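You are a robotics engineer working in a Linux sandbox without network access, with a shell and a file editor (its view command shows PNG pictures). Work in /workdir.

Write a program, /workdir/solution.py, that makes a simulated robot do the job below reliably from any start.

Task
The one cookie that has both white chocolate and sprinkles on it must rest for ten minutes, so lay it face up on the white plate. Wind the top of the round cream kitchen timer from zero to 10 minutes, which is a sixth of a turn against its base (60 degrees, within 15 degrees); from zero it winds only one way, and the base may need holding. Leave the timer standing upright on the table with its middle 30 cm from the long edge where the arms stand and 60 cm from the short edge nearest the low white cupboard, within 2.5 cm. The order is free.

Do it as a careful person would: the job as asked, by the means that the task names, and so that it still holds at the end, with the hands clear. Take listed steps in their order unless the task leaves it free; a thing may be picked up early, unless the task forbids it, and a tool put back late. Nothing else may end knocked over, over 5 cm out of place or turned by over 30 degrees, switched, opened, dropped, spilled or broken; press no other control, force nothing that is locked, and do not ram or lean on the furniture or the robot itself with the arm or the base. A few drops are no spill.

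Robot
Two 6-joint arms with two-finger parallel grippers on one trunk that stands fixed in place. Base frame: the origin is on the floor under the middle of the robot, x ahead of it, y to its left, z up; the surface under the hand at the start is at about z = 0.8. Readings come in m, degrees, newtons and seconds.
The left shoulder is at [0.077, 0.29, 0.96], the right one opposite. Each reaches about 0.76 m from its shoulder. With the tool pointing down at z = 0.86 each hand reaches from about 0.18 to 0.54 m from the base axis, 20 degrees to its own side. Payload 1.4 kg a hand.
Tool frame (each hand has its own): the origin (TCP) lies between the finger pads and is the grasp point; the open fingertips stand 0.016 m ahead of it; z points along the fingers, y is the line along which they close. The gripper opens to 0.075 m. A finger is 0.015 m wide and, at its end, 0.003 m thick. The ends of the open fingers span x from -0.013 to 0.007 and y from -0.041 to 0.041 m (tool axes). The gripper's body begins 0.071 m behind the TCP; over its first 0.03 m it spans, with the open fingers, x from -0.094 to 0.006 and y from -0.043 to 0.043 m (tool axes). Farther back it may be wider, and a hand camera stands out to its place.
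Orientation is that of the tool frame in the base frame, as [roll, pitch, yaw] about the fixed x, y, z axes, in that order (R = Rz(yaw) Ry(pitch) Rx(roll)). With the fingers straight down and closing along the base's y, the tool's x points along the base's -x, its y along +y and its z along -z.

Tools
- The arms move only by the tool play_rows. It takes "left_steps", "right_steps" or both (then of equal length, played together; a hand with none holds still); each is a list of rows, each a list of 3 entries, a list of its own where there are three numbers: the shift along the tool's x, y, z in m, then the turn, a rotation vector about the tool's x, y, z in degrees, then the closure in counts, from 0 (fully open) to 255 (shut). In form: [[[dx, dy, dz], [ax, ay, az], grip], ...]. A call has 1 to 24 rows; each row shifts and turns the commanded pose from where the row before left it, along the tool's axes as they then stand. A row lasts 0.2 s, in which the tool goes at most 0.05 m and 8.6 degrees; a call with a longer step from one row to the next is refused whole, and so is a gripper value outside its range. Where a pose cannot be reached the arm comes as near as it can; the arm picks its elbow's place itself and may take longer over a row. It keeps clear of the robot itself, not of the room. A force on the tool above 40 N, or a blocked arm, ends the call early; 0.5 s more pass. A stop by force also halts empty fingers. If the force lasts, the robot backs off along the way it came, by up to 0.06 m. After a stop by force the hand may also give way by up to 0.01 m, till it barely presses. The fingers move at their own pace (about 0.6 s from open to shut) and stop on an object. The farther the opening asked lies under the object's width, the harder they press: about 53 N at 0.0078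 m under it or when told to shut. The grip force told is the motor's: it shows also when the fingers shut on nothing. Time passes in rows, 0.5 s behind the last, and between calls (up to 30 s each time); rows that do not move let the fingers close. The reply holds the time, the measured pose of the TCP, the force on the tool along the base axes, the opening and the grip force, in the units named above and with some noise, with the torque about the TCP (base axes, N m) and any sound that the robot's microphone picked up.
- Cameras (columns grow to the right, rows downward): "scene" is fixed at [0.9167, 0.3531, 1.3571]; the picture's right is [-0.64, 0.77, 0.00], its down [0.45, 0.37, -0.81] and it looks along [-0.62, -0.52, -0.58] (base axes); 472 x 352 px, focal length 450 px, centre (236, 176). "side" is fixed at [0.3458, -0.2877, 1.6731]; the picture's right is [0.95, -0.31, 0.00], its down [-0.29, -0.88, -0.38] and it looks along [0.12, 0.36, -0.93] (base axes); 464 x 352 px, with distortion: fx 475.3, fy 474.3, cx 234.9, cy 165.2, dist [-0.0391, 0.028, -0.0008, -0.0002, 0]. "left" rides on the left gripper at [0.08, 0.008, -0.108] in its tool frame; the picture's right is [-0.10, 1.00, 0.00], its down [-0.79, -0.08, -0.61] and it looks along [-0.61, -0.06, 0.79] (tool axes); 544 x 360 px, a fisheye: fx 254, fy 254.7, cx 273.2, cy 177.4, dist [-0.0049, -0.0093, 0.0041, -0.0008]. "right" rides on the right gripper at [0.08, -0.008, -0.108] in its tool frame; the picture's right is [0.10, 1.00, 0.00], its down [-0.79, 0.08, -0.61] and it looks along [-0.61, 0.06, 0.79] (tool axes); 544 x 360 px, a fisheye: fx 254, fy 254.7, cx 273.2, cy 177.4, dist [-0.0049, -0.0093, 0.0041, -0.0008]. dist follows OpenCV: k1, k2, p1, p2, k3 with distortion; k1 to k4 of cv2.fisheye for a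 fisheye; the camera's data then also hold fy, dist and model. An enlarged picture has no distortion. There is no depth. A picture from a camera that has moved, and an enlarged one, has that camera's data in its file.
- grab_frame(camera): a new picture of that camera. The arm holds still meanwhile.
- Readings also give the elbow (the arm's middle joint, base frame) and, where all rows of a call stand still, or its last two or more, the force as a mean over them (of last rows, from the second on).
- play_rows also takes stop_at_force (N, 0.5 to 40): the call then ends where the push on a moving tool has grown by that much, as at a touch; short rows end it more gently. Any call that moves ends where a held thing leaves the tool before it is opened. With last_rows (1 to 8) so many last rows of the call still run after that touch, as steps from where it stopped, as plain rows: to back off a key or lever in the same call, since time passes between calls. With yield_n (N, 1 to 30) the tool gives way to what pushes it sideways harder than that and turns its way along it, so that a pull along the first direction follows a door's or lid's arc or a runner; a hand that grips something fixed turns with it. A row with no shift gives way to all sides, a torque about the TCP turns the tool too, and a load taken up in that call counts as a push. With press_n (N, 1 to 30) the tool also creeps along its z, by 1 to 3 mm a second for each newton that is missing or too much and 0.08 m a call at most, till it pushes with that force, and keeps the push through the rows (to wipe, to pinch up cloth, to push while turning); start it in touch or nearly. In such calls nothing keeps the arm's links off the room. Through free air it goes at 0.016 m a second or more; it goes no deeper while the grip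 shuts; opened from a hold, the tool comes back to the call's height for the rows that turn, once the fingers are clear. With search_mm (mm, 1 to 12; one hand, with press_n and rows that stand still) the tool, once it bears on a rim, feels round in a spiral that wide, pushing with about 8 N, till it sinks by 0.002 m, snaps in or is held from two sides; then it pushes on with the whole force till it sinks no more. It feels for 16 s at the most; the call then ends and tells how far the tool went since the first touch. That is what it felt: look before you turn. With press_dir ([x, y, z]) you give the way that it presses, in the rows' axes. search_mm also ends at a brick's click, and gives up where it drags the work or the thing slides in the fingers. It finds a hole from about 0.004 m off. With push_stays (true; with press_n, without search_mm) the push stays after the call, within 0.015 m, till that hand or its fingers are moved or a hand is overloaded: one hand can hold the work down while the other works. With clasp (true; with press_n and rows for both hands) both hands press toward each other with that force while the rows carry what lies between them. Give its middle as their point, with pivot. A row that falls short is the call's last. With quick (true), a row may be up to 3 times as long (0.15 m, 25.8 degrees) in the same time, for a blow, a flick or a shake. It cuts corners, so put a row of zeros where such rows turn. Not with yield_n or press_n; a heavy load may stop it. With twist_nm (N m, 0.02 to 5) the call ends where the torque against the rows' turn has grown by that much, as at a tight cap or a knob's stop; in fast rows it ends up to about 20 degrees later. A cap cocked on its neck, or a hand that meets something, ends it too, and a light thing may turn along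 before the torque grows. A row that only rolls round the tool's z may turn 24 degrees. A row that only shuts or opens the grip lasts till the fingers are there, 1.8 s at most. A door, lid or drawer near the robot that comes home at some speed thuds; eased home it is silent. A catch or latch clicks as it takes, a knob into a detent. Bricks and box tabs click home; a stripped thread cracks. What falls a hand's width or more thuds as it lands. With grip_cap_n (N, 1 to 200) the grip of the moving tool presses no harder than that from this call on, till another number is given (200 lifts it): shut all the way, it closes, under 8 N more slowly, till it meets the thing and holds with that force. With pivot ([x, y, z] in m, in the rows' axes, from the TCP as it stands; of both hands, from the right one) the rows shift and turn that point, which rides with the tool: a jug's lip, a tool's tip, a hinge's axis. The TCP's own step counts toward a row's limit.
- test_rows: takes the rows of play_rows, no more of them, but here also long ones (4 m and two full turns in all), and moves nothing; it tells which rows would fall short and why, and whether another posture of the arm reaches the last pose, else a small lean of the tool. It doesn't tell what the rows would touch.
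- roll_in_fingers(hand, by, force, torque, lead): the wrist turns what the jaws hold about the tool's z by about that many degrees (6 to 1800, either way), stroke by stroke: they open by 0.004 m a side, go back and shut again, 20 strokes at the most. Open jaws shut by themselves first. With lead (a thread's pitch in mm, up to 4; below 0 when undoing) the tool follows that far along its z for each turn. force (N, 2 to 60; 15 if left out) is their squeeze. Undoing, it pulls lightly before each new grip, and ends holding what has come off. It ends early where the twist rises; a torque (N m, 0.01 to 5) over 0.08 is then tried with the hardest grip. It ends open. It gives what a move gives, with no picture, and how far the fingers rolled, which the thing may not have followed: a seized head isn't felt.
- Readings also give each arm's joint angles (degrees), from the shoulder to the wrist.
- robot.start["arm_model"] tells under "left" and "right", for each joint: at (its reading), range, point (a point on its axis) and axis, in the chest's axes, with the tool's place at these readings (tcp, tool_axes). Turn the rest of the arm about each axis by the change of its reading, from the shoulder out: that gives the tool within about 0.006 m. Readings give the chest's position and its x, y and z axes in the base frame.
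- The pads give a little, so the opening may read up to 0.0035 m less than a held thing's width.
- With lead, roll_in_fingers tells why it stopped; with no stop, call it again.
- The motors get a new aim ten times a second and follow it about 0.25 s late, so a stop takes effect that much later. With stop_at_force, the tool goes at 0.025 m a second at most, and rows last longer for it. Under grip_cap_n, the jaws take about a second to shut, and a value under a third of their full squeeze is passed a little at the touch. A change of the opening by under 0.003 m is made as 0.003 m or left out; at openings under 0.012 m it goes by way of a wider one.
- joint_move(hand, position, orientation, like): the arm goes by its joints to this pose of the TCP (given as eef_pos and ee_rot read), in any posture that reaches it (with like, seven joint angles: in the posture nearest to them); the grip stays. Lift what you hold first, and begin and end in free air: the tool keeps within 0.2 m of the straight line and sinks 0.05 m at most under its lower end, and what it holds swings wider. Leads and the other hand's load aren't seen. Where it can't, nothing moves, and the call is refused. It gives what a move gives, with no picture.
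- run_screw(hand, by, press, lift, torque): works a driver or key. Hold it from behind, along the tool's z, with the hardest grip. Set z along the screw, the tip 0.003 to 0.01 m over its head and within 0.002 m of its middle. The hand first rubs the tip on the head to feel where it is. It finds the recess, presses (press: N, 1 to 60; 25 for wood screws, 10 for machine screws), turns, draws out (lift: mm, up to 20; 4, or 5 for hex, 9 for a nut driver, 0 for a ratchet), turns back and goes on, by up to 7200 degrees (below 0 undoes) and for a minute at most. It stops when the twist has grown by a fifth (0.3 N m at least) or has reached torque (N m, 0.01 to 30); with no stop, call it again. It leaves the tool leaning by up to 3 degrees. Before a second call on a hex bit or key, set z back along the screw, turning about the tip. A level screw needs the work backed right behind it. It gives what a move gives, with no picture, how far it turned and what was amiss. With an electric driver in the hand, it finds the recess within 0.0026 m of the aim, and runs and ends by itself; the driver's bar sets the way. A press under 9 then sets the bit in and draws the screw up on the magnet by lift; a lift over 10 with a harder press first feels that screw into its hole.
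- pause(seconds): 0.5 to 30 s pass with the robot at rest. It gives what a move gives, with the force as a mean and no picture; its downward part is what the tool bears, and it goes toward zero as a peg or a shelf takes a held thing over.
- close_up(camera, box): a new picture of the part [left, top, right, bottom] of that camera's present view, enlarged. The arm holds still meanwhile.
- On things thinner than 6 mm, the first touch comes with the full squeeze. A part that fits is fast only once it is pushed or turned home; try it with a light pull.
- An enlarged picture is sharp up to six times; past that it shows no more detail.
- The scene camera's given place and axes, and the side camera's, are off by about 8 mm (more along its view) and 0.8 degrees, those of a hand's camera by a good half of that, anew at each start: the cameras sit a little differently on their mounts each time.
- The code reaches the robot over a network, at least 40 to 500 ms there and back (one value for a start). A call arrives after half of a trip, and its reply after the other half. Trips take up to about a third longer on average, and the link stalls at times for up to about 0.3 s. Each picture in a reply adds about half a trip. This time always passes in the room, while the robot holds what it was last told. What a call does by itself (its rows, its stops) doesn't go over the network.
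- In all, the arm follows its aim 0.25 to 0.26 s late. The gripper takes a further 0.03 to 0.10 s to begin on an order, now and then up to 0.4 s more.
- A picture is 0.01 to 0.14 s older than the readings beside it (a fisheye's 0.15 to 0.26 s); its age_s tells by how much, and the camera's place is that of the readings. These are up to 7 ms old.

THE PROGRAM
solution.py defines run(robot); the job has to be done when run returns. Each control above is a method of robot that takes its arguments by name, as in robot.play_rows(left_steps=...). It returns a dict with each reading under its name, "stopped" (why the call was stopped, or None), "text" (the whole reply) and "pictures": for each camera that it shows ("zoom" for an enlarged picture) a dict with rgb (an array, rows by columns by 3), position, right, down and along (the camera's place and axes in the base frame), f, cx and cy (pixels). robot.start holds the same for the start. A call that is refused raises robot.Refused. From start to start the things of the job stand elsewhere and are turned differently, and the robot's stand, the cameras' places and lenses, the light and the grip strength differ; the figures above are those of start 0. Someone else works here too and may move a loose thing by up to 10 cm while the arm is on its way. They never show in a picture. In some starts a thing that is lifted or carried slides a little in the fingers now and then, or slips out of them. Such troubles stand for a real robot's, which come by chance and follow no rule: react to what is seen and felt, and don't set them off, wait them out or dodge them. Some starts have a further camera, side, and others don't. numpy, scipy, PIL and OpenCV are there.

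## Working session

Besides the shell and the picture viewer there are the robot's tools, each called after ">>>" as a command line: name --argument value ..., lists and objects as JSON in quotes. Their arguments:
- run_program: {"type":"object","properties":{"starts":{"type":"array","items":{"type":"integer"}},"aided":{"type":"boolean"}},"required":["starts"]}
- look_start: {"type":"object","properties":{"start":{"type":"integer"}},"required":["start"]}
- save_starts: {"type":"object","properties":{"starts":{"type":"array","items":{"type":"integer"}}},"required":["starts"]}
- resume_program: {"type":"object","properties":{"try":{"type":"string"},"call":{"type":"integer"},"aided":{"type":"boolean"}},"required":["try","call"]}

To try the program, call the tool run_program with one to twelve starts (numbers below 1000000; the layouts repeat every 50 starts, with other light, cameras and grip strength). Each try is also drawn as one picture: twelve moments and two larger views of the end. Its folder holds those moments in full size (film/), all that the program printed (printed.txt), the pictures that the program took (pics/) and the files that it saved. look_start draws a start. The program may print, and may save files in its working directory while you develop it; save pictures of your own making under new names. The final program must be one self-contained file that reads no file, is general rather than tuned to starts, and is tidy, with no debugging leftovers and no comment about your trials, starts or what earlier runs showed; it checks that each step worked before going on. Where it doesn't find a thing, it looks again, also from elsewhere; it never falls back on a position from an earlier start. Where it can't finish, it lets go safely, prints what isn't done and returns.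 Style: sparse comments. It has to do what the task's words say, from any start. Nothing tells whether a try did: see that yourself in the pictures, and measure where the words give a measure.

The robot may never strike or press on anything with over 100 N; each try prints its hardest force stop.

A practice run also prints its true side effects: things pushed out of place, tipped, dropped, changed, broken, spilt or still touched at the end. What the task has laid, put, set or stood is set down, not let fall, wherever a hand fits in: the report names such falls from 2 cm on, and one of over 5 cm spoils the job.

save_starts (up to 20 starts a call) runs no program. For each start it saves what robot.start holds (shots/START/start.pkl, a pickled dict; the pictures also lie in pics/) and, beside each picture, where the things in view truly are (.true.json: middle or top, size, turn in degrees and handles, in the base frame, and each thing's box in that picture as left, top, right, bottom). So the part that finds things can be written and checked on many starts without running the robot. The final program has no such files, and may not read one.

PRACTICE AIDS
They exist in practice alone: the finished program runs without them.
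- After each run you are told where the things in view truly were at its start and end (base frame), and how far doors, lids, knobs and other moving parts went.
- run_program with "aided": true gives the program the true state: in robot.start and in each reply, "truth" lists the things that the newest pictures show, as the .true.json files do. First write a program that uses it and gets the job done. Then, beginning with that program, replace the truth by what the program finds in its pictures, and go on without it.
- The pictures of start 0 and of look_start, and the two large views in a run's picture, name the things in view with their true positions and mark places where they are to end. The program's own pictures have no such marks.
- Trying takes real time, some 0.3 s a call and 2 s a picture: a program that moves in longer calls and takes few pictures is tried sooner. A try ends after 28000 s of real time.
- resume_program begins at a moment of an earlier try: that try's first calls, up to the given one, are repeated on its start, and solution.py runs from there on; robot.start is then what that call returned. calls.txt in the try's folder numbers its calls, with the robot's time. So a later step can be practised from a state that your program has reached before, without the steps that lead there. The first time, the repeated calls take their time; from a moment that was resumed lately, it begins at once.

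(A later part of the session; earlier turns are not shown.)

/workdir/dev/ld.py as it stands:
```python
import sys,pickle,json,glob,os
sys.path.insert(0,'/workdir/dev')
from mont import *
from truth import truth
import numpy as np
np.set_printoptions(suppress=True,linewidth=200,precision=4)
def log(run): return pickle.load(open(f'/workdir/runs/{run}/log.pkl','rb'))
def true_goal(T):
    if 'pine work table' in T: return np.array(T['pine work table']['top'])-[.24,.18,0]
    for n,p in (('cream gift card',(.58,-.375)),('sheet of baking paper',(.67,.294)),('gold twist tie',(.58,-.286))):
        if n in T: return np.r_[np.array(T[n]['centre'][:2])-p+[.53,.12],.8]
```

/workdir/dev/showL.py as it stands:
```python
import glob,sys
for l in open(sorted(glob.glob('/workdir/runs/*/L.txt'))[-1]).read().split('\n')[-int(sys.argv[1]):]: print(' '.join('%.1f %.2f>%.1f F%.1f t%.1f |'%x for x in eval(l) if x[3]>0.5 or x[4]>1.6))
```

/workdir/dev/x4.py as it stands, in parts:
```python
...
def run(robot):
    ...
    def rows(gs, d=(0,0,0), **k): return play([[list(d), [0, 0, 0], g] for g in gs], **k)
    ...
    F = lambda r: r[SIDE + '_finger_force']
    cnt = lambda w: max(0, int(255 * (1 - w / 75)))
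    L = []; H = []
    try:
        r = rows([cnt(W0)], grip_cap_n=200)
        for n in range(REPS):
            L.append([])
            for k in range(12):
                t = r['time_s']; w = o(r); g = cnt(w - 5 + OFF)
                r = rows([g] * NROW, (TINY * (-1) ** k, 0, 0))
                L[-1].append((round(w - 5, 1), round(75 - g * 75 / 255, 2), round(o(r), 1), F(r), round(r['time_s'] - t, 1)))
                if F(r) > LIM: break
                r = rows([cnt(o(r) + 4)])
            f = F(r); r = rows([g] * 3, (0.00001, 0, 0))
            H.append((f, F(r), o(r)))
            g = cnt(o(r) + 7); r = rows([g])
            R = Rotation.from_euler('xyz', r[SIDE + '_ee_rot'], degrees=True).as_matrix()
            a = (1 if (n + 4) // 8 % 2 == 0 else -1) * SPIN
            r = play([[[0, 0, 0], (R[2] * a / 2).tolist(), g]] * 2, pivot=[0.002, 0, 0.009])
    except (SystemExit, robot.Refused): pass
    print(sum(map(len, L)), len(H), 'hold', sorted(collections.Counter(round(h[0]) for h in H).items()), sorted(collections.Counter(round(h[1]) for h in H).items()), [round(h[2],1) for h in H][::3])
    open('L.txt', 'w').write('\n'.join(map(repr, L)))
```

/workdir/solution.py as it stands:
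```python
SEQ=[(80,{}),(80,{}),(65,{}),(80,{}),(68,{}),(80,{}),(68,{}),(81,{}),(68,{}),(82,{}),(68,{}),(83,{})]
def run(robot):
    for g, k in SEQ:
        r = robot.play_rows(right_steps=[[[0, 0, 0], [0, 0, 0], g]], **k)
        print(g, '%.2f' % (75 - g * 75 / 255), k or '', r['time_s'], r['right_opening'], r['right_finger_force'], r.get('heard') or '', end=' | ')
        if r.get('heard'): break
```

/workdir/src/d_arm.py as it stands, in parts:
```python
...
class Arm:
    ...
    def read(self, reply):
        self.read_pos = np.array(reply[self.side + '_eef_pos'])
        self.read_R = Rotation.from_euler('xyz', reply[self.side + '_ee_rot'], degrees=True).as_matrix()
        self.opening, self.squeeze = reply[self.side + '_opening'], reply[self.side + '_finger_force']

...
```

>>> resume_program --try "031_start5" --call 121

```text
start 5: the program ran to its end; ended at 184 s after 4 calls; force stops 0; side effects: dipped cookie broken; picture: runs/038_start5/film.png
truly, at the start (base frame, m): sprinkled dipped cookie middle [0.506, -0.206, 0.804], turned 90.0 degrees; side plate middle [0.68, -0.14, 0.81], turned -90.0 degrees; dial middle [0.679, 0.004, 0.848], turned to 0.0 degrees (shut 0.0, open 355.0); kitchen timer middle [0.679, 0.004, 0.817], turned -113.0 degrees; pine work table top [0.82, 0.35, 0.8], turned -90.0 degrees; bent silver twist tie middle [0.477, -0.287, 0.801]
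truly, at the end (base frame, m): sprinkled dipped cookie middle [7.7, -1.652, -59.996], turned 89.0 degrees; side plate middle [0.68, -0.14, 0.81], turned -90.0 degrees; dial middle [0.584, 0.17, 0.848], turned to 1.0 degrees (shut 0.0, open 355.0); kitchen timer middle [0.584, 0.17, 0.817], turned -101.0 degrees; pine work table top [0.82, 0.35, 0.8], turned -90.0 degrees; bent silver twist tie middle [0.477, -0.287, 0.801]; gold twist tie middle [0.63, -0.236, 0.801]; pink twist tie middle [0.63, -0.257, 0.801]; cream gift card middle [0.63, -0.325, 0.8], turned -4.0 degrees; pen middle [0.65, -0.4, 0.805], turned -2.0 degrees; pink gift card middle [0.82, -0.305, 0.8], turned -86.0 degrees; gift box middle [0.875, -0.13, 0.816], turned -94.0 degrees; box lid middle [0.875, -0.13, 0.832], turned -94.0 degrees; standing clear gift bag middle [0.855, 0.02, 0.85]
truly, parts that move: dial turns from 0 (shut) to 355 (open) degrees: 0 at the start, 0 to 1 on the way, 1 at the end
80 51.47  181.2 0.0518 5.1  | 80 51.47  182.1 0.0518 4.7  | 65 55.88  182.9 0.056 0.0  | 80 51.47  183.9 0.0493 8.6 crash |
```

```bash
cd /workdir && python - <<'E'
exec(open('dev/vw.py').read())
L=log('031_start5')
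for k in (120,121,122,123): print(k,L[k][1],[L[k][2].get(n) for n in ('time_s','right_opening','right_finger_force','stopped')])
for r in sorted(glob.glob('runs/03[01]*')):
    L=log(r[5:])
    for side in ('left','right'):
        o=sorted({e[2][side+'_opening'] for e in L if side+'_opening' in e[2]})
        F=max(e[2].get(side+'_finger_force',0) for e in L)
        if len(o)>2: print(r[5:],side,F,[round(x*1000,1) for x in o])
E
for s in 1 2; do grep -A26 "pinch(" runs/031_start$s/trace.txt | grep -o "fingers([a-z]*, [0-9.]*)\| o[0-9.]*/[0-9.]*" | tr '\n' ' ' | sed 's/fingers(right, //g' | cut -c1-1200; echo; done
```

```text
120 {'right_steps': [[[0, 0, 0], [0, 0, 0], 79]], 'grip_cap_n': 200} [179.0, 0.0521, 2.7, None]
121 {'right_steps': [[[0, 0, 0], [0, 0, 0], 64]], 'grip_cap_n': 200} [180.0, 0.056, 0.0, None]
122 {'right_steps': [[[0, 0, 0], [0, 0, 0], 81]], 'grip_cap_n': 200} [182.1, 0.0515, 0.1, 'stopped in row 1 (right hand): the held thing left the tool; the commanded pose is now the measured one']
123 {'right_steps': [[[0, 0, 0], [0, 0, 0], 0]], 'grip_cap_n': 200} [183.2, 0.0745, 0.1, None]
030_start0 left 42.1 [60.5, 60.6, 74.6, 75.0]
030_start0 right 4.5 [56.2, 56.5, 57.7, 58.8, 59.9, 60.5, 61.0, 61.6, 62.6, 63.8, 64.9, 66.1, 66.2, 74.9, 75.0]
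031_start1 left 44.9 [60.5, 60.8, 74.5, 74.9]
031_start1 right 4.3 [55.8, 56.2, 56.5, 57.6, 58.7, 59.8, 60.1, 60.5, 60.8, 61.6, 62.6, 63.7, 64.8, 65.9, 74.9]
031_start2 left 43.3 [60.5, 60.9, 74.5, 75.0]
031_start2 right 43.4 [28.9, 52.9, 53.0, 53.6, 54.7, 55.8, 56.8, 57.0, 57.6, 58.0, 58.7, 58.8, 59.7, 59.8, 60.4, 60.9, 61.9, 62.7, 62.9, 63.9, 64.9, 74.8, 75.0]
031_start3 left 43.5 [60.8, 74.8, 75.1]
031_start5 right 2.7 [51.5, 52.1, 52.6, 53.8, 54.6, 55.7, 56.0, 56.6, 56.8, 57.7, 58.8, 59.6, 59.9, 60.8, 61.6, 62.7, 63.8, 64.7, 74.5, 75.0]
031_start7 left 40.8 [60.2, 60.5, 74.9]
0.061)  o60.8/0.1 0.065)  o64.8/0.1 0.060)  o59.8/0.0 0.064)  o63.7/0.0 0.059)  o58.7/0.1 0.063)  o62.6/0.0 0.058)  o57.6/0.2 0.062)  o61.6/0.2 0.057)  o56.5/0.2 0.060)  o60.5/0.1 0.056)  o56.2/2.0 0.060)  o60.1/0.0 0.055)  o55.8/3.8  o55.8/3.9  o55.8/4.0  o55.8/3.6  o55.8/3.7  o55.8/4.0  o55.8/3.8  o55.8/3.2  o55.8/3.9  o55.8/4.0 

0.061)  o60.9/0.0 0.065)  o64.9/0.0 0.060)  o59.8/0.3 0.064)  o63.9/0.2 0.059)  o58.8/0.1 0.063)  o62.9/0.0 0.058)  o58.0/0.0 0.062)  o61.9/0.1 0.057)  o56.8/0.0 0.061)  o60.9/0.1 0.056)  o55.8/0.1 0.060)  o59.7/0.1 0.055)  o54.7/0.1 0.059)  o58.7/0.1 0.054)  o53.6/0.0 0.058)  o57.6/0.1 0.053)  o53.0/2.5 0.057)  o57.0/0.1 0.052)  o52.9/4.7  o52.9/4.7  o52.9/4.8  o52.9/4.3  o52.9/4.6  o52.9/4.4 
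```

```bash
cd /workdir && python - <<'E'
s=open('dev/x4.py').read()
a=s.index("                t = r['time_s']; w"); b=s.index("            f = F(r)")
s=s[:a]+'''                t = r['time_s']; w = o(r); g = round(255 * (1 - (w - ASK) / 75))
                r = rows([g])
                L[-1].append((round(w - 3, 1), round(75 - g * 75 / 255, 2), round(o(r), 1), F(r), round(r['time_s'] - t, 1)))
                if F(r) > LIM: break
                r = rows([round(255 * (1 - (o(r) + x) / 75)) for x in (5, 2)])
'''+s[b:]
open('dev/x6.py','w').write(s)
E
(echo "SIDE='right'; W0=61; REPS=50; ASK=1.9; LIM=2.5; SPIN=3.5"; cat dev/x6.py) > solution.py
```

```text
(no output)
```

>>> resume_program --try "031_start5" --call 101

```text
start 5: the program ran to its end; ended at 351 s after 151 calls; force stops 0; side effects: none; picture: runs/039_start5/film.png
truly, at the start (base frame, m): sprinkled dipped cookie middle [0.506, -0.206, 0.804], turned 90.0 degrees; side plate middle [0.68, -0.14, 0.81], turned -90.0 degrees; dial middle [0.679, 0.004, 0.848], turned to 0.0 degrees (shut 0.0, open 355.0); kitchen timer middle [0.679, 0.004, 0.817], turned -113.0 degrees; pine work table top [0.82, 0.35, 0.8], turned -90.0 degrees; bent silver twist tie middle [0.477, -0.287, 0.801]
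truly, at the end (base frame, m): sprinkled dipped cookie middle [0.506, -0.206, 0.804], turned 91.0 degrees; side plate middle [0.68, -0.14, 0.81], turned -90.0 degrees; dial middle [0.584, 0.17, 0.848], turned to 1.0 degrees (shut 0.0, open 355.0); kitchen timer middle [0.584, 0.17, 0.817], turned -101.0 degrees; pine work table top [0.82, 0.35, 0.8], turned -90.0 degrees; bent silver twist tie middle [0.477, -0.287, 0.801]; gold twist tie middle [0.63, -0.236, 0.801]; pink twist tie middle [0.63, -0.257, 0.801]; cream gift card middle [0.63, -0.325, 0.8], turned -4.0 degrees; pen middle [0.65, -0.4, 0.805], turned -2.0 degrees; pink gift card middle [0.82, -0.305, 0.8], turned -86.0 degrees; gift box middle [0.875, -0.13, 0.816], turned -94.0 degrees; box lid middle [0.875, -0.13, 0.832], turned -94.0 degrees; standing clear gift bag middle [0.855, 0.02, 0.85]
truly, parts that move: dial turns from 0 (shut) to 355 (open) degrees: 0 at the start, 0 to 1 on the way, 1 at the end
67 6 hold [(0, 4), (4, 1), (5, 1)] [(0, 4), (4, 1), (5, 1)] [51.8, 60.8]
```

```bash
cd /workdir && python dev/showL.py 60; head -3 runs/039_start5/L.txt
```

```text
51.3 52.35>51.8 F3.5 t1.3 |
51.9 52.94>52.1 F2.0 t1.4 | 51.0 52.06>51.8 F5.0 t1.3 |





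[(57.8, 58.82, 58.0, 0.0, 1.3), (56.9, 57.94, 56.8, 0.1, 1.4), (55.8, 56.76, 55.7, 0.1, 0.8), (54.7, 55.88, 54.6, 0.2, 0.8), (53.6, 54.71, 53.5, 0.1, 1.4), (52.7, 53.82, 55.7, 0.1, 0.8), (54.4, 55.59, 54.6, 0.1, 1.3), (53.6, 54.71, 53.5, 0.1, 1.4), (52.4, 53.53, 52.4, 0.2, 0.8), (51.3, 52.35, 51.8, 3.5, 1.3)]
[(55.8, 56.76, 56.0, 0.1, 1.4), (54.7, 55.88, 54.9, 0.2, 0.8), (53.8, 55.0, 53.8, 0.0, 1.4), (52.7, 53.82, 52.9, 0.1, 0.8), (51.9, 52.94, 52.1, 2.0, 1.4), (51.0, 52.06, 51.8, 5.0, 1.3)]
[(55.8, 56.76, 55.7, 0.0, 0.8), (54.7, 55.88, 54.9, 0.1, 1.4), (53.8, 55.0, 53.8, 0.4, 1.3), (53.0, 54.12, 56.0, 0.1, 0.8), (55.0, 56.18, 58.0, 0.3, 0.8), (56.9, 57.94, 56.8, 0.1, 1.4), (55.5, 56.47, 55.7, 0.0, 1.3), (54.7, 55.88, 57.7, 0.0, 0.8), (56.6, 57.65, 56.6, 0.1, 1.3), (55.5, 56.47, 55.7, 0.1, 1.4), (54.7, 55.88, 57.7, 0.1, 0.8), (56.4, 57.65, 56.6, 0.0, 1.4)]
```

```bash
cd /workdir && cat dev/mk.sh && cat dev/x6.py && cat dev/showL.py && cat src/d_arm.py
```

```text
cd /workdir; cat src/a_base.py src/b_reg.py src/c_find.py src/d_arm.py src/e_job.py > solution.py
[ "$1" = final ] || cat dev/trace.py >> solution.py
for f in "$@"; do [ -f "dev/$f.py" ] && cat "dev/$f.py" >> solution.py; done
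python -c "import ast;ast.parse(open('/workdir/solution.py').read())"
import collections, math, random
import numpy as np
from scipy.spatial.transform import Rotation
def run(robot):
    last = [robot.start]
    def play(rows, **k):
        r = robot.play_rows(**{SIDE + '_steps': rows}, **k); last[0] = r
        if r.get('heard') or r['stopped']: print('HEARD', rows[-1], r.get('heard'), r['stopped'], L[-1][-3:]); raise SystemExit
        return r
    def rows(gs, d=(0,0,0), **k): return play([[list(d), [0, 0, 0], g] for g in gs], **k)
    o = lambda r: r[SIDE + '_opening'] * 1000
    F = lambda r: r[SIDE + '_finger_force']
    cnt = lambda w: max(0, int(255 * (1 - w / 75)))
    L = []; H = []
    try:
        r = rows([cnt(W0)], grip_cap_n=200)
        for n in range(REPS):
            L.append([])
            for k in range(12):
                t = r['time_s']; w = o(r); g = round(255 * (1 - (w - ASK) / 75))
                r = rows([g])
                L[-1].append((round(w - 3, 1), round(75 - g * 75 / 255, 2), round(o(r), 1), F(r), round(r['time_s'] - t, 1)))
                if F(r) > LIM: break
                r = rows([round(255 * (1 - (o(r) + x) / 75)) for x in (5, 2)])
            f = F(r); r = rows([g] * 3, (0.00001, 0, 0))
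            H.append((f, F(r), o(r)))
            g = cnt(o(r) + 7); r = rows([g])
            R = Rotation.from_euler('xyz', r[SIDE + '_ee_rot'], degrees=True).as_matrix()
            a = (1 if (n + 4) // 8 % 2 == 0 else -1) * SPIN
            r = play([[[0, 0, 0], (R[2] * a / 2).tolist(), g]] * 2, pivot=[0.002, 0, 0.009])
    except (SystemExit, robot.Refused): pass
    print(sum(map(len, L)), len(H), 'hold', sorted(collections.Counter(round(h[0]) for h in H).items()), sorted(collections.Counter(round(h[1]) for h in H).items()), [round(h[2],1) for h in H][::3])
    open('L.txt', 'w').write('\n'.join(map(repr, L)))
import glob,sys
for l in open(sorted(glob.glob('/workdir/runs/*/L.txt'))[-1]).read().split('\n')[-int(sys.argv[1]):]: print(' '.join('%.1f %.2f>%.1f F%.1f t%.1f |'%x for x in eval(l) if x[3]>0.5 or x[4]>1.6))


class Unfinished(Exception):
    """The job cannot go on."""


class Setback(Exception):
    """A step went wrong, and can be tried again after a new look."""


OPEN, STEP_DOWN = 0.075, 0.005
FINGERTIPS = np.array([[0.005, -0.039, 0.016], [0.005, 0.039, 0.016]])

# The open hand as balls: x, y, z in the tool's frame and the radius, in mm.
HAND = np.array([(x, side * y, z, r) for side in (-1, 1) for x, y, z, r in (
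    (-1, 39, 10, 7), (-6, 42, -4, 10), (-12, 48, -20, 15), (-15, 55, -48, 20), (-45, 52, -48, 22), (-80, 40, -68, 22),
    (-45, 15, -100, 45))] + [(-45, 0, -155, 35), (-110, 0, -180, 45), (40, 0, -110, 22), (85, 0, -126, 16)]) / 1000


def clearance(pos, R, things):
    """The least gap from the open hand to these cylinders (foot, radius, height), or from its camera to the table."""
    balls = pos + HAND[:, :3] @ R.T
    gaps = [np.hypot((apart(balls, foot) - radius).clip(0), (balls[:, 2] - TABLE_Z - height).clip(0)) - HAND[:, 3]
            for foot, radius, height in things]
    return np.min(gaps, initial=balls[-1, 2] - TABLE_Z - HAND[-1, 3])


class Arm:
    """Moves in true poses: the read ones, corrected by joint offsets that are learnt from the hand's pictures."""

    def __init__(self, robot, side):
        self.robot, self.side, self.sign = robot, side, 1 if side == 'left' else -1
        model, chest = robot.start['arm_model'][side], np.array(robot.start['chest position'])
        points, axes = chest + model['point'], np.array(model['axis'])
        self.limits = np.array(model['range'])[[1, 3, 4, 5, 6]]
        self.foot, self.shoulder_out = np.r_[points[0, :2], points[1, 2]], apart(points[1], points[0])
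        upper, fore = points[3] - points[1], points[4] - points[3]
        self.upper, self.fore = np.linalg.norm(upper), np.linalg.norm(fore)
        self.crook = model['at'][3] - math.degrees(math.acos(unit(upper) @ unit(fore)))
        wrist = points[6] + axes[6] * ((points[5] - points[6]) @ axes[6])
        self.link = np.linalg.norm(wrist - points[4])
        self.wrist = np.array(model['tool_axes']) @ (wrist - chest - model['tcp'])
        self.grip, self.mount, self.clear = 0, np.zeros(3), None
        self.samples, self.offsets, self.rest = [], np.zeros(6), np.zeros(6)
        self.read(robot.start)

    def read(self, reply):
        self.read_pos = np.array(reply[self.side + '_eef_pos'])
        self.read_R = Rotation.from_euler('xyz', reply[self.side + '_ee_rot'], degrees=True).as_matrix()
        self.opening, self.squeeze = reply[self.side + '_opening'], reply[self.side + '_finger_force']

    def posture(self, pos, R):
        """The degrees left to the nearest joint limit at this pose, and how each joint would turn and shift it."""
        wrist = pos + R @ self.wrist
        out = toward(azimuth(wrist - self.foot))
        across, z = np.cross(UP, out), R[:, 2]
        pitch = math.atan2(-z[2], z @ out)
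        shoulder = self.foot + out * self.shoulder_out
        knuckle = wrist - self.link * (math.cos(pitch) * out - math.sin(pitch) * UP)
        span = knuckle - shoulder
        cosine = (span @ span - self.upper ** 2 - self.fore ** 2) / (2 * self.upper * self.fore)
        bend = math.acos(np.clip(cosine, -1, 1))
        lean = math.atan2(span @ out, span[2]) - math.atan2(self.fore * math.sin(bend),
                                                            self.upper + self.fore * math.cos(bend))
        elbow = shoulder + self.upper * (math.sin(lean) * out + math.cos(lean) * UP)
        swivel = -math.sin(pitch) * out - math.cos(pitch) * UP
        roll = math.atan2(R[:, 0] @ np.cross(z, swivel), R[:, 0] @ swivel)
        angles = np.degrees([lean, bend, pitch - lean - bend, math.asin(z @ across), roll])
        angles += [0, self.crook, 90 - self.crook, 90, 0]
        room = min(*(angles - self.limits[:, 0]), *(self.limits[:, 1] - angles), math.degrees(bend) - 10)
        axes = np.array([UP, across, across, across, swivel, z])
        levers = pos - np.array([self.foot, shoulder, elbow, knuckle, wrist, wrist])
        return room, np.hstack([axes, np.cross(axes, levers)]).T

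    def room(self, pos, R):
        return self.posture(pos, R)[0]

    def levers(self):
        return self.posture(self.read_pos, self.read_R)[1]

    def learn(self, levers, error):
        self.samples.append((levers, error))
        self.offsets, rests = fit_offsets(self.samples)
        self.rest = rests[-1]

    def error(self):
        return self.levers() @ self.offsets + self.rest

    def pose(self):
        error = self.error()
        return self.read_pos + error[3:], turn(error[:3]) @ self.read_R

    def play(self, rows, **options):
        for first in range(0, len(rows), 24):
            reply = self.robot.play_rows(**{self.side + '_steps': rows[first:first + 24]}, **options)
            self.read(reply)
            if reply['stopped']:
                raise Setback(f'the {self.side} arm was stopped: {reply["stopped"]}')

    def move(self, pos, R, step=0.04, spin=7.0):
        """Adds the way from the present pose to the command, so a push that the hand exerts is kept."""
        error = self.posture(pos, R)[1] @ self.offsets + self.rest
        shift, twist = pos - error[3:] - self.read_pos, rotvec(self.read_R.T @ turn(-error[:3]) @ R)
        n = math.ceil(max(3, np.linalg.norm(shift) / step, math.degrees(np.linalg.norm(twist)) / spin))
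        self.play([[(shift / n @ self.read_R @ turn(twist * k / n)).tolist(), np.degrees(twist / n).tolist(), self.grip]
                   for k in range(n)])

    def settle(self, pos, R, within=0.002, **pace):
        """Moves there and makes up for what friction in the joints has held back."""
        for _ in range(4):
            now, now_R = self.pose()
            if np.linalg.norm(pos - now) < within and np.linalg.norm(rotvec(R @ now_R.T)) < within / 0.08:
                break
            self.move(pos, R, **pace)

    def shift(self, by, step=0.01):
        pos, R = self.pose()
        self.move(pos + by, R, step)

    def glide(self, pos, R):
        """Moves in short legs, each of which makes up for the sag of the last."""
        start, start_R = self.pose()
        twist = rotvec(R @ start_R.T)
        legs = math.ceil(max(apart(pos, start) / 0.06, np.linalg.norm(twist) / 0.6, 1))
        for part in np.arange(1, legs + 1) / legs:
            self.move(start + (pos - start) * part, turn(twist * part) @ start_R, 0.015, 6)

    def touch_down(self, pos, R, beyond):
        """Lowers the hand till it is borne, or is that far under this pose, and eases the push again."""
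        held, sliding = 0.0, False
        for _ in range(20):
            before, before_R = self.pose()
            if before[2] < pos[2] - beyond:
                return
            if held and sliding:
                self.move(before - UP * STEP_DOWN, before_R)
            else:
                self.move(np.r_[pos[:2], before[2] - STEP_DOWN], R)
            sunk = before[2] - self.pose()[0][2]
            held = held + STEP_DOWN - sunk if sunk < 0.4 * STEP_DOWN else 0.0
            sliding |= sunk > 0.7 * STEP_DOWN
            if held > (0.006 if sliding else 0.02):  # until the hand slides, joint friction alone can hold it
                return self.shift(UP * held)

    def fingers(self, opening, cap=200):
        self.grip = int(np.clip(255 * (1 - opening / OPEN), 0, 255))
        self.play([[[0, 0, 0], [0, 0, 0], self.grip]] * (1 if opening else 4), grip_cap_n=cap)

    def pinch(self, widest, narrowest):
        """Closes a millimetre at a time till the fingers just hold, as shutting under a cap overshoots."""
        self.fingers(widest)
        for _ in range(round((widest - narrowest) / 0.001)):
            self.fingers(self.opening + 0.004)  # smaller changes are not made as asked
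            self.fingers(self.opening - 0.005)
            if self.squeeze > 3:
                break

    def holding(self):
        return self.squeeze > 1.5 and self.opening > 0.04

    def park(self):
        """Goes up and back, out of the scene camera's way."""
        home = np.array([0.21, 0.38 * self.sign, 0.97])
        pos, R = self.pose()
        if pos[2] < TABLE_Z + 0.09:
            self.move(np.r_[pos[:2] - 0.03 * R[:2, 2], TABLE_Z + 0.11], R, 0.02)
        if np.linalg.norm(pos - home) > 0.04:
            self.move(home, tool_axes(0, 0))

    def picture(self):
        view = View(self.robot.grab_frame(camera=self.side)['pictures'][self.side], self.side)
        view.pivot, view.tool, view.levers = self.read_pos, self.read_R, self.levers()
        return view if self.clear is None else self.mounted(view)

    def mounted(self, view):
        view.pos, view.clear = view.pos + view.tool @ self.mount, self.clear
        return view

    def find_mount(self, views):
        """Finds how the camera sits on the hand from the fingertips, which are dark in all its pictures."""
        view = views[0]
        red = np.max([v.rgb[..., 0] for v in views], 0)
        dark = (red < 0.6 * np.percentile(red[:len(red) // 2], 60)).astype(np.uint8)
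        self.clear = cv2.erode(1 - dark, np.ones((7, 7))).astype(np.float32)
        tips = view.pivot + FINGERTIPS @ view.tool.T
        middle, level = view.project(tips).mean(0).astype(int)
        parts = cv2.connectedComponents(dark[level - 60:level + 100])[1]
        seen = []
        for left in (middle - 120, middle):
            part = parts[:, left:left + 120]
            rows, columns = np.nonzero(part == np.bincount(part[110:].ravel(), minlength=2)[1:].argmax() + 1)
            if len(rows):
                seen.append([left + columns[rows <= rows.min() + 1].mean(), level - 60.5 + rows.min()])
        if len(seen) == 2:
            fit = least_squares(lambda m: np.r_[(view.project(tips - view.tool @ m) - seen).ravel(), m * 50],
                                np.zeros(3), x_scale=0.001)
            if fit.cost < 8:
                self.mount = fit.x


def fit_offsets(samples):
    """The joint offsets that best explain these errors of the tool's pose, and what they leave of each."""
    weight = 1 / spread_of(0.3, 0.002)
    rows = np.vstack([levers * weight[:, None] for levers, _ in samples] + [np.eye(6) / math.radians(3)])
    wanted = np.concatenate([error * weight for _, error in samples] + [np.zeros(6)])
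    offsets = np.linalg.lstsq(rows, wanted, rcond=None)[0]
    return offsets, np.array([error - levers @ offsets for levers, error in samples])
```

```bash
cd /workdir && cat src/e_job.py
```

```text
TIMER_HEIGHT, DIAL_GRIP = 0.062, 0.043
PLATE_RADIUS, PLATE_HEIGHT, PLATE_FLOOR = 0.085, 0.02, 0.005
COOKIE_RADIUS, COOKIE_HEIGHT = 0.027, 0.01
HOVER_Z = TABLE_Z + 0.085
FROM_LONG_EDGE, FROM_SHORT_EDGE = 0.30, 0.60
WINDING = 64  # a little over a sixth of a turn, as the timer starts to run down at once
RUN_DOWN = 360 / 3600

# The left hand's places for looking at the table: position, heading, tilt. The right hand's mirror them.
LOOKOUTS = (((0.36, 0.10, 0.98), -40, 3), ((0.48, 0.16, 0.99), -10, 15), ((0.37, 0.31, 0.98), 35, 3))


class Way(collections.namedtuple('Way', 'cost arm spot heading tilt')):
    """How a hand comes down on a spot."""

    def stance(self, spot):
        """The pose in which the fingers' lowest corners are level with this spot and the pads straddle it."""
        sine, cosine = math.sin(math.radians(self.tilt)), math.cos(math.radians(self.tilt))
        return (spot + UP * (0.016 * cosine + 0.005 * sine) - toward(self.heading) * (0.002 + 0.008 * sine),
                tool_axes(self.heading, self.tilt))

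    def hover(self):
        return self.stance(np.r_[self.spot[:2], HOVER_Z] - toward(self.heading) * (0.015 + 0.0008 * self.tilt))


def awkwardness(way, things):
    """The cost of a way; infinite if the arm can't come that way, or would touch something."""
    (low, R), (high, _) = way.stance(way.spot), way.hover()
    room = min(way.arm.room(low, R), way.arm.room(high, R))
    if room < 2:
        return math.inf
    gap = min(clearance(low + (high - low) * part, R, things) for part in (0, 0.3, 0.6))
    if gap < 0.002:
        return math.inf
    return ((max(20 - room, 0) / 8) ** 2 + (max(0.025 - gap, 0) / 0.007) ** 2 + ((way.tilt - 20) / 40) ** 2
            + (wrap(way.heading - azimuth(way.spot - way.arm.foot)) / 70) ** 2)


def grasps(arm, spot, slack, things):
    """The usable ways onto a spot, or up to `slack` short of it."""
    headings = azimuth(spot - arm.foot) + np.arange(-90, 91, 10)
    for heading, tilt, short in itertools.product(headings, range(10, 67, 4), {0, slack / 2, slack}):
        way = Way(0, arm, spot - toward(heading) * short, heading, tilt)
        cost = awkwardness(way, things) + (short / 0.008) ** 2
        if cost < math.inf:
            yield way._replace(cost=cost)


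def easiest(takes, puts, tipping, turn_cost):
    """The best pair of a way to take a thing and a way to put it, which tips it by so many degrees at most."""
    if not takes or not puts:
        return None
    a, b = (np.array([(way.cost, way.arm.sign, way.heading, way.tilt) for way in ways]).T for ways in (takes, puts))
    hands, turns, tips = b[1:, None] - a[1:, :, None]
    cost = a[0][:, None] + b[0] + turn_cost(turns) + abs(tips) / 3
    cost[(hands != 0) | (abs(tips) > tipping)] = math.inf
    i, j = np.unravel_index(cost.argmin(), cost.shape)
    return (takes[i], puts[j]) if cost[i, j] < math.inf else None


def distance_to_line(point, a, b):
    part = np.clip((point - a)[:2] @ (b - a)[:2] / (apart(a, b) ** 2 + 1e-9), 0, 1)
    return apart(point, a + (b - a) * part)


def around(point, reach):
    return point[0] - reach, point[0] + reach, point[1] - reach, point[1] + reach


class Job:
    def __init__(self, robot):
        self.robot = robot
        self.left, self.right = self.arms = Arm(robot, 'left'), Arm(robot, 'right')
        self.scene_error = np.zeros(6)
        self.pattern = self.area = self.goal = None
        self.timer = self.plate = self.cookie = None
        self.zero = self.wound = 0
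        self.read_at = None

    def clock(self):
        return self.robot.pause(seconds=0.5)['time_s']

    # Looking

    def scene(self):
        view = View(self.robot.grab_frame(camera='scene')['pictures']['scene'], 'scene')
        red = blur(view.rgb[..., 0].astype(np.float32), 1)
        view.clear = cv2.erode((red > 0.35 * np.percentile(red, 75)).astype(np.float32), np.ones((5, 5)))
        return view.moved(self.scene_error)

    def look(self, arm):
        """A picture from the hand, which also corrects the arm's pose where it shows enough of the table."""
        view = arm.picture()
        change, agree = register(view.moved(arm.error()), self.pattern, np.zeros(6), (12, 5), spread_of(1, 0.004))
        if agree >= 20:
            arm.learn(view.levers, arm.error() + change)
        return view.moved(arm.error())

    def close_up(self, view, point, radius):
        """An enlarged picture of what lies round this point, or None if it is not in view."""
        middle, size = view.project(point), np.array(view.rgb.shape[1::-1])
        if (middle < 0).any() or (middle >= size).any():
            return None
        half = max(view.f[0] * radius / np.linalg.norm(point - view.pos), 20)
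        box = np.r_[(middle - half).clip(0), np.minimum(middle + half, size)].astype(int).tolist()
        zoom = View(self.robot.close_up(camera=view.camera, box=box)['pictures']['zoom'], view.camera)
        zoom.pos, zoom.R = view.pos, view.R @ view.given_R.T @ zoom.R
        return zoom

    def lookouts(self, arm):
        for pos, heading, tilt in LOOKOUTS:
            arm.move(np.array(pos) * [1, arm.sign, 1], tool_axes(heading * arm.sign, tilt))
            yield
        arm.park()

    def survey(self):
        """Ties the pictures of both hands and the scene camera together, and measures from the table's edges."""
        views = []
        for arm in self.arms:
            shots = [arm.picture() for _ in self.lookouts(arm)]
            arm.find_mount(shots)
            views += [arm.mounted(view) for view in shots]
        scene = self.scene()
        pattern, errors = grain(scene), []
        own = [[k for k, view in enumerate(views) if view.camera == arm.side] for arm in self.arms]
        for mine in own:
            trials = [(*register(views[k], pattern, np.r_[UP * yaw, 0, 0, 0], (26,), spread_of(4, 0.006)), k)
                      for k in mine[:2] for yaw in np.radians([-7, -3.5, 0, 3.5, 7])]
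            error, _, best = max(trials, key=lambda trial: trial[1])
            offsets = fit_offsets([(views[best].levers, np.r_[error[:3], 0, 0, 0])])[0]
            errors += [register(views[k], pattern, views[k].levers @ offsets, (16,), spread_of(4, 0.006))[0]
                       for k in mine]

        def prior(x):
            rests = [fit_offsets([(views[k].levers, x[k]) for k in mine])[1] / spread_of(0.3, 0.002) for mine in own]
            return np.r_[np.ravel(rests), x[:-1, 3:].ravel() / 0.005, x[-1] / spread_of(0.8, 0.008)]

        errors = adjust(views + [scene], errors + [np.zeros(6)], prior)
        for arm, mine in zip(self.arms, own):
            for k in mine:
                arm.learn(views[k].levers, errors[k])
        views = [view.moved(error) for view, error in zip(views + [scene], errors)]
        self.scene_error, self.pattern = errors[-1], mosaic(views)
        found = table_corner(views)
        if not found:
            raise Setback('the edges of the table were not found')
        corner, slant = found
        self.goal = corner + FROM_LONG_EDGE * toward(slant) + FROM_SHORT_EDGE * toward(slant + 90)
        self.area = corner[0], corner[0] + 0.68, corner[1], corner[1] + 0.88

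    def sight_timer(self, view, guess):
        """The timer's foot and its enlarged picture, if it stands about there."""
        zoom = self.close_up(view, guess + UP * 0.035, 0.056)
        if zoom:
            likeness, foot = fit_timer(zoom, guess, 0.002 if view.camera == 'scene' else 0.008)
            if likeness > 0.45:
                return foot, zoom
        return None

    def find_timer(self, view):
        guesses = pale_discs(view, self.area, 0.029, 0.055, 0.04)
        if self.timer is not None:
            guesses = [self.timer] + sorted(guesses, key=lambda guess: apart(guess, self.timer) > 0.13)
        for guess in guesses:
            seen = self.sight_timer(view, guess)
            if seen:
                foot, zoom = seen
                self.zero = zero_likeness(zoom, foot).argmax()
                return np.r_[foot[:2], TABLE_Z]
        return None

    def find_plate(self, view):
        found = pale_discs(view, self.area, PLATE_RADIUS, PLATE_HEIGHT, 0.28)
        return found[0] if found else None

    def floor(self, point):
        """The height of what a thing at this point lies on."""
        if self.plate is None or apart(point, self.plate) > PLATE_RADIUS + 0.01:
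            return TABLE_Z
        return TABLE_Z + np.interp(apart(point, self.plate), [0.035, PLATE_RADIUS], [PLATE_FLOOR, 0.016])

    def sight_cookie(self, view, guess, least):
        """The middle of the cookie with chocolate and sprinkles, if it shows at least that plainly about there."""
        floor = self.floor(guess)
        zoom = self.close_up(view, np.r_[guess[:2], floor], 0.06)
        if zoom:
            points, rim, topping = cookie_scores(zoom, around(guess, 0.06), 0.001, floor)
            topping = cv2.dilate(topping, np.ones((9, 9)))
            rim = np.where((topping > least) & (apart(points, guess) < 0.025), np.nan_to_num(rim), 0)
            if rim.max() > 0.15:
                return np.r_[points.reshape(-1, 3)[rim.argmax(), :2], floor]
        return None

    def find_cookie(self, view):
        seen = None if self.cookie is None else self.sight_cookie(view, self.cookie, 0.22)
        if seen is not None:
            return seen
        points, rim, topping = cookie_scores(view, self.area, 0.002, TABLE_Z + 0.002)
        for guess in peaks(np.minimum(rim * 0.7, topping), points, 0.11, 0.03)[:3]:
            seen = self.sight_cookie(view, guess, 0.3)
            if seen is not None:
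                return seen
        return None

    def views(self):
        yield self.scene()
        for arm in self.arms:
            for _ in self.lookouts(arm):
                yield self.look(arm)

    def find_things(self):
        """Looks with the scene camera and, for what that doesn't show, with the hands."""
        missing = {'plate': self.find_plate, 'timer': self.find_timer, 'cookie': self.find_cookie}
        for view in self.views():
            for name, find in list(missing.items()):
                place = find(view)
                if place is not None:
                    setattr(self, name, place)
                    del missing[name]
            if not missing:
                break
        for arm in self.arms:
            arm.park()
        if missing:
            raise Setback('not found: ' + ', '.join(missing))

    # Handling

    def obstacles(self, *names):
        sizes = {'timer': (TIMER_RADIUS, TIMER_HEIGHT), 'plate': (PLATE_RADIUS, PLATE_HEIGHT),
                 'cookie': (COOKIE_RADIUS, COOKIE_HEIGHT)}
        return [(getattr(self, name), *sizes[name]) for name in names]

    def ways(self, arms, spot, slack, *beside):
        things = self.obstacles(*beside)
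        return [way for arm in arms for way in grasps(arm, spot, slack, things)]

    def take_timer(self, way):
        """Closes in on the dial by sight and grips it. Gives the timer's foot as the hand sees it."""
        arm, foot, short = way.arm, self.timer, apart(way.spot, self.timer)
        arm.glide(*way.hover())
        for back in (0.035, short, short):
            seen = self.sight_timer(self.look(arm), foot)
            if not seen or apart(seen[0], foot) > 0.025:
                raise Setback('the timer is no longer where it was')
            foot = seen[0]
            arm.settle(*way.stance(foot + UP * DIAL_GRIP - toward(way.heading) * back),
                       within=0.0025 if back == short else 0.004, step=0.012)
        arm.fingers(0, cap=45)
        if abs(arm.opening - 0.06) > 0.006:
            raise Setback('the fingers did not close on the dial')
        return foot

    def release(self, arm, opening=OPEN):
        arm.fingers(opening)
        pos, R = arm.pose()
        arm.move(np.r_[pos[:2] - 0.03 * R[:2, 2], HOVER_Z + 0.02], R, 0.015)
        arm.grip = 0

    def carry_timer(self, mark):
        """Stands the timer at its place, turning its mark toward the left arm as far as that comes easily."""
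        facing = azimuth(self.left.foot - self.goal)
        pair = easiest(self.ways(self.arms, self.timer + UP * DIAL_GRIP, 0.016, 'plate', 'cookie'),
                       self.ways(self.arms, self.goal + UP * DIAL_GRIP, 0, 'plate', 'cookie'), 0,
                       lambda by: ((abs(wrap(mark + by - facing)) - 40).clip(0) / 40) ** 2 + (by / 150) ** 2)
        if not pair:
            raise Unfinished('the timer is out of reach')
        take, put = pair
        arm, short = take.arm, apart(take.spot, self.timer)
        over_plate = distance_to_line(self.plate, self.timer, self.goal) < PLATE_RADIUS + TIMER_RADIUS
        lift = UP * (0.034 if over_plate else 0.018)
        self.take_timer(take)
        self.read_at = None
        pos, R = arm.pose()
        arm.settle(pos + lift, R, within=0.005, step=0.007)
        pos, R = put.stance(put.spot - toward(put.heading) * short)
        arm.glide(pos + lift, R)
        self.timer = self.goal
        seen = self.sight_timer(self.look(arm), self.goal + lift)
        if seen:
            pos = arm.pose()[0] + self.goal - seen[0]
        arm.touch_down(pos, R, 0.002)
        self.release(arm)

    def take_cookie(self, way):
        """Closes in by sight, rests the fingertips on either side of the cookie and pinches it."""
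        arm, cookie = way.arm, self.cookie

        def sighted(within, least=0.1):
            seen = self.sight_cookie(self.look(arm), cookie, least)
            if seen is None or apart(seen, cookie) > within:
                raise Setback('the cookie is no longer where it was')
            return seen

        arm.glide(*way.hover())
        cookie = sighted(0.015, 0.18)
        arm.settle(*way.stance(cookie + UP * 0.022), within=0.004, step=0.012)
        cookie = sighted(0.01)
        arm.touch_down(*way.stance(cookie), 0.008)
        if arm.pose()[0][2] > way.stance(cookie)[0][2] + 0.005:
            raise Setback('something is under the fingers')
        sighted(0.008)
        arm.pinch(0.061, 0.047)
        if not arm.holding():
            raise Setback('the fingers did not close on the cookie')

    def lay_cookie(self):
        def easiest_with(takes):
            arms = [arm for arm in self.arms if any(take.arm is arm for take in takes)]
            pair = easiest(takes, self.ways(arms, self.plate + UP * PLATE_FLOOR, 0.02, 'timer'), 24,
                           lambda by: (by / 100) ** 2)
            if not pair:
                raise Unfinished('no hand can bring the cookie to the plate')
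            return pair

        beside = ['timer'] if self.cookie[2] > TABLE_Z else ['timer', 'plate']
        take, put = easiest_with(self.ways(self.arms, self.cookie, 0, *beside))
        arm = take.arm
        self.take_cookie(take)
        high = TABLE_Z + PLATE_HEIGHT + 0.013
        arm.settle(*take.stance(np.r_[arm.pose()[0][:2] + (take.spot - take.stance(take.spot)[0])[:2], high]),
                   within=0.005, step=0.007)
        for _ in range(3):
            dip = COOKIE_RADIUS * math.sin(math.radians(abs(put.tilt - take.tilt)))
            arm.glide(*put.stance(np.r_[put.spot[:2], high + dip]))
            plate = self.find_plate(self.scene())
            if plate is None or apart(plate, self.plate) < 0.012:
                break
            self.plate = plate
            put = easiest_with([take])[1]
        self.cookie = put.spot
        arm.touch_down(*put.stance(put.spot), 0.003)
        self.release(arm, arm.opening + 0.01)

    def read_dial(self):
        """Reads how far the dial is wound, from a side that shows the mark on the base. False if no side does."""
        arm = self.left
        ways = [Way(0, arm, self.timer, heading, tilt) for heading in range(-120, 121, 10) for tilt in (30, 40, 50)]
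        ways = [way for way in ways if arm.room(*way.hover()) > 10]
        mark = self.zero + self.wound
        while ways:
            way = min(ways, key=lambda w: max(abs(wrap(w.heading + 180 - mark)), 20) + w.tilt / 10
                      + abs(wrap(w.heading - azimuth(self.timer - arm.foot))) / 10)
            ways = [other for other in ways if abs(other.heading - way.heading) > 45]
            arm.glide(*way.hover())
            seen = self.sight_timer(self.look(arm), self.timer)
            if not seen or apart(seen[0], self.goal) > 0.018:
                raise Setback('the timer is not at its place')
            foot, zoom = seen
            mark_seen = find_mark(zoom, foot)
            if mark_seen is not None:
                readings = np.arange(-8, 112)
                zeros = (round(mark_seen) - readings) % 360
                best = zero_likeness(zoom, foot)[zeros].argmax()
                self.zero, self.wound, self.read_at = zeros[best], readings[best], self.clock()
                return True
        return False

    def twist_dial(self, by):
        """Turns the dial clockwise. The hand presses down meanwhile, so that the table holds the base."""
        arm, things = self.left, self.obstacles('plate', 'cookie')
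        ways = self.ways([arm], self.timer + UP * DIAL_GRIP, 0, 'plate', 'cookie')
        ways = [way._replace(cost=way.cost + awkwardness(way._replace(heading=way.heading - by), things)) for way in ways]
        way = min(ways, key=lambda w: w.cost, default=None)
        if not way or way.cost == math.inf:
            raise Unfinished('there is no room to wind the timer')
        foot = self.take_timer(way)
        self.zero, self.wound, self.read_at = self.zero - by, self.wound + by, None
        start = arm.pose()
        arm.shift(-UP * 0.028)
        for _ in range(4):
            pos, R = arm.pose()
            rest = by + math.degrees(rotvec(R @ start[1].T)[2])
            if abs(rest) < 1.5:
                break
            Q = turn(-UP * math.radians(rest))
            arm.move(foot + Q @ (pos - foot), Q @ R, spin=4)
        arm.shift(UP * (0.028 - start[0][2] + arm.pose()[0][2]))
        self.release(arm)

    def wind(self):
        for _ in range(4):
            if not self.read_dial():
                return self.carry_timer(azimuth(self.goal - self.left.foot))
            if abs(self.wound - WINDING) <= 6:
                return
            self.twist_dial(WINDING - self.wound)

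    def let_go(self):
        """Sets down what a hand still holds, opens it and takes it away."""
        for arm in self.arms:
            if arm.holding():
                pos, R = arm.pose()
                with contextlib.suppress(Setback):
                    arm.touch_down(np.r_[pos[:2], TABLE_Z], R, 0)
            if arm.grip:
                self.release(arm)
            arm.park()

    def undone(self):
        """What is left to do, by the last look."""
        wound = self.read_at is not None and abs(self.wound - RUN_DOWN * (self.clock() - self.read_at) - 62) <= 9
        placed = self.timer is not None and apart(self.timer, self.goal) < (0.015 if self.wound > 30 else 0.01)
        laid = self.cookie is not None and self.plate is not None and apart(self.cookie, self.plate) < 0.04
        return [step for step, done in (('stand the timer at its place', placed), ('lay the cookie on the plate', laid),
                                        ('wind the timer', wound)) if not done]

    def work(self):
        for _ in range(14):
            try:
                self.let_go()
                if self.goal is None:
                    self.survey()
                self.find_things()
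                steps = self.undone()
                if not steps:
                    return
                if steps[0].startswith('stand') and apart(self.cookie, self.goal) > 0.08:
                    self.carry_timer(self.zero + self.wound)
                elif any(step.startswith('lay') for step in steps):
                    self.lay_cookie()
                else:
                    self.wind()
            except Setback as setback:
                print(f'Looking again: {setback}.')
        raise Unfinished('too many setbacks')


def run(robot):
    job = Job(robot)
    try:
        job.work()
        print('Done.')
    except (Unfinished, robot.Refused) as reason:
        job.let_go()
        print(f'Stopped: {reason}. Not done: {", ".join(job.undone())}.')
```

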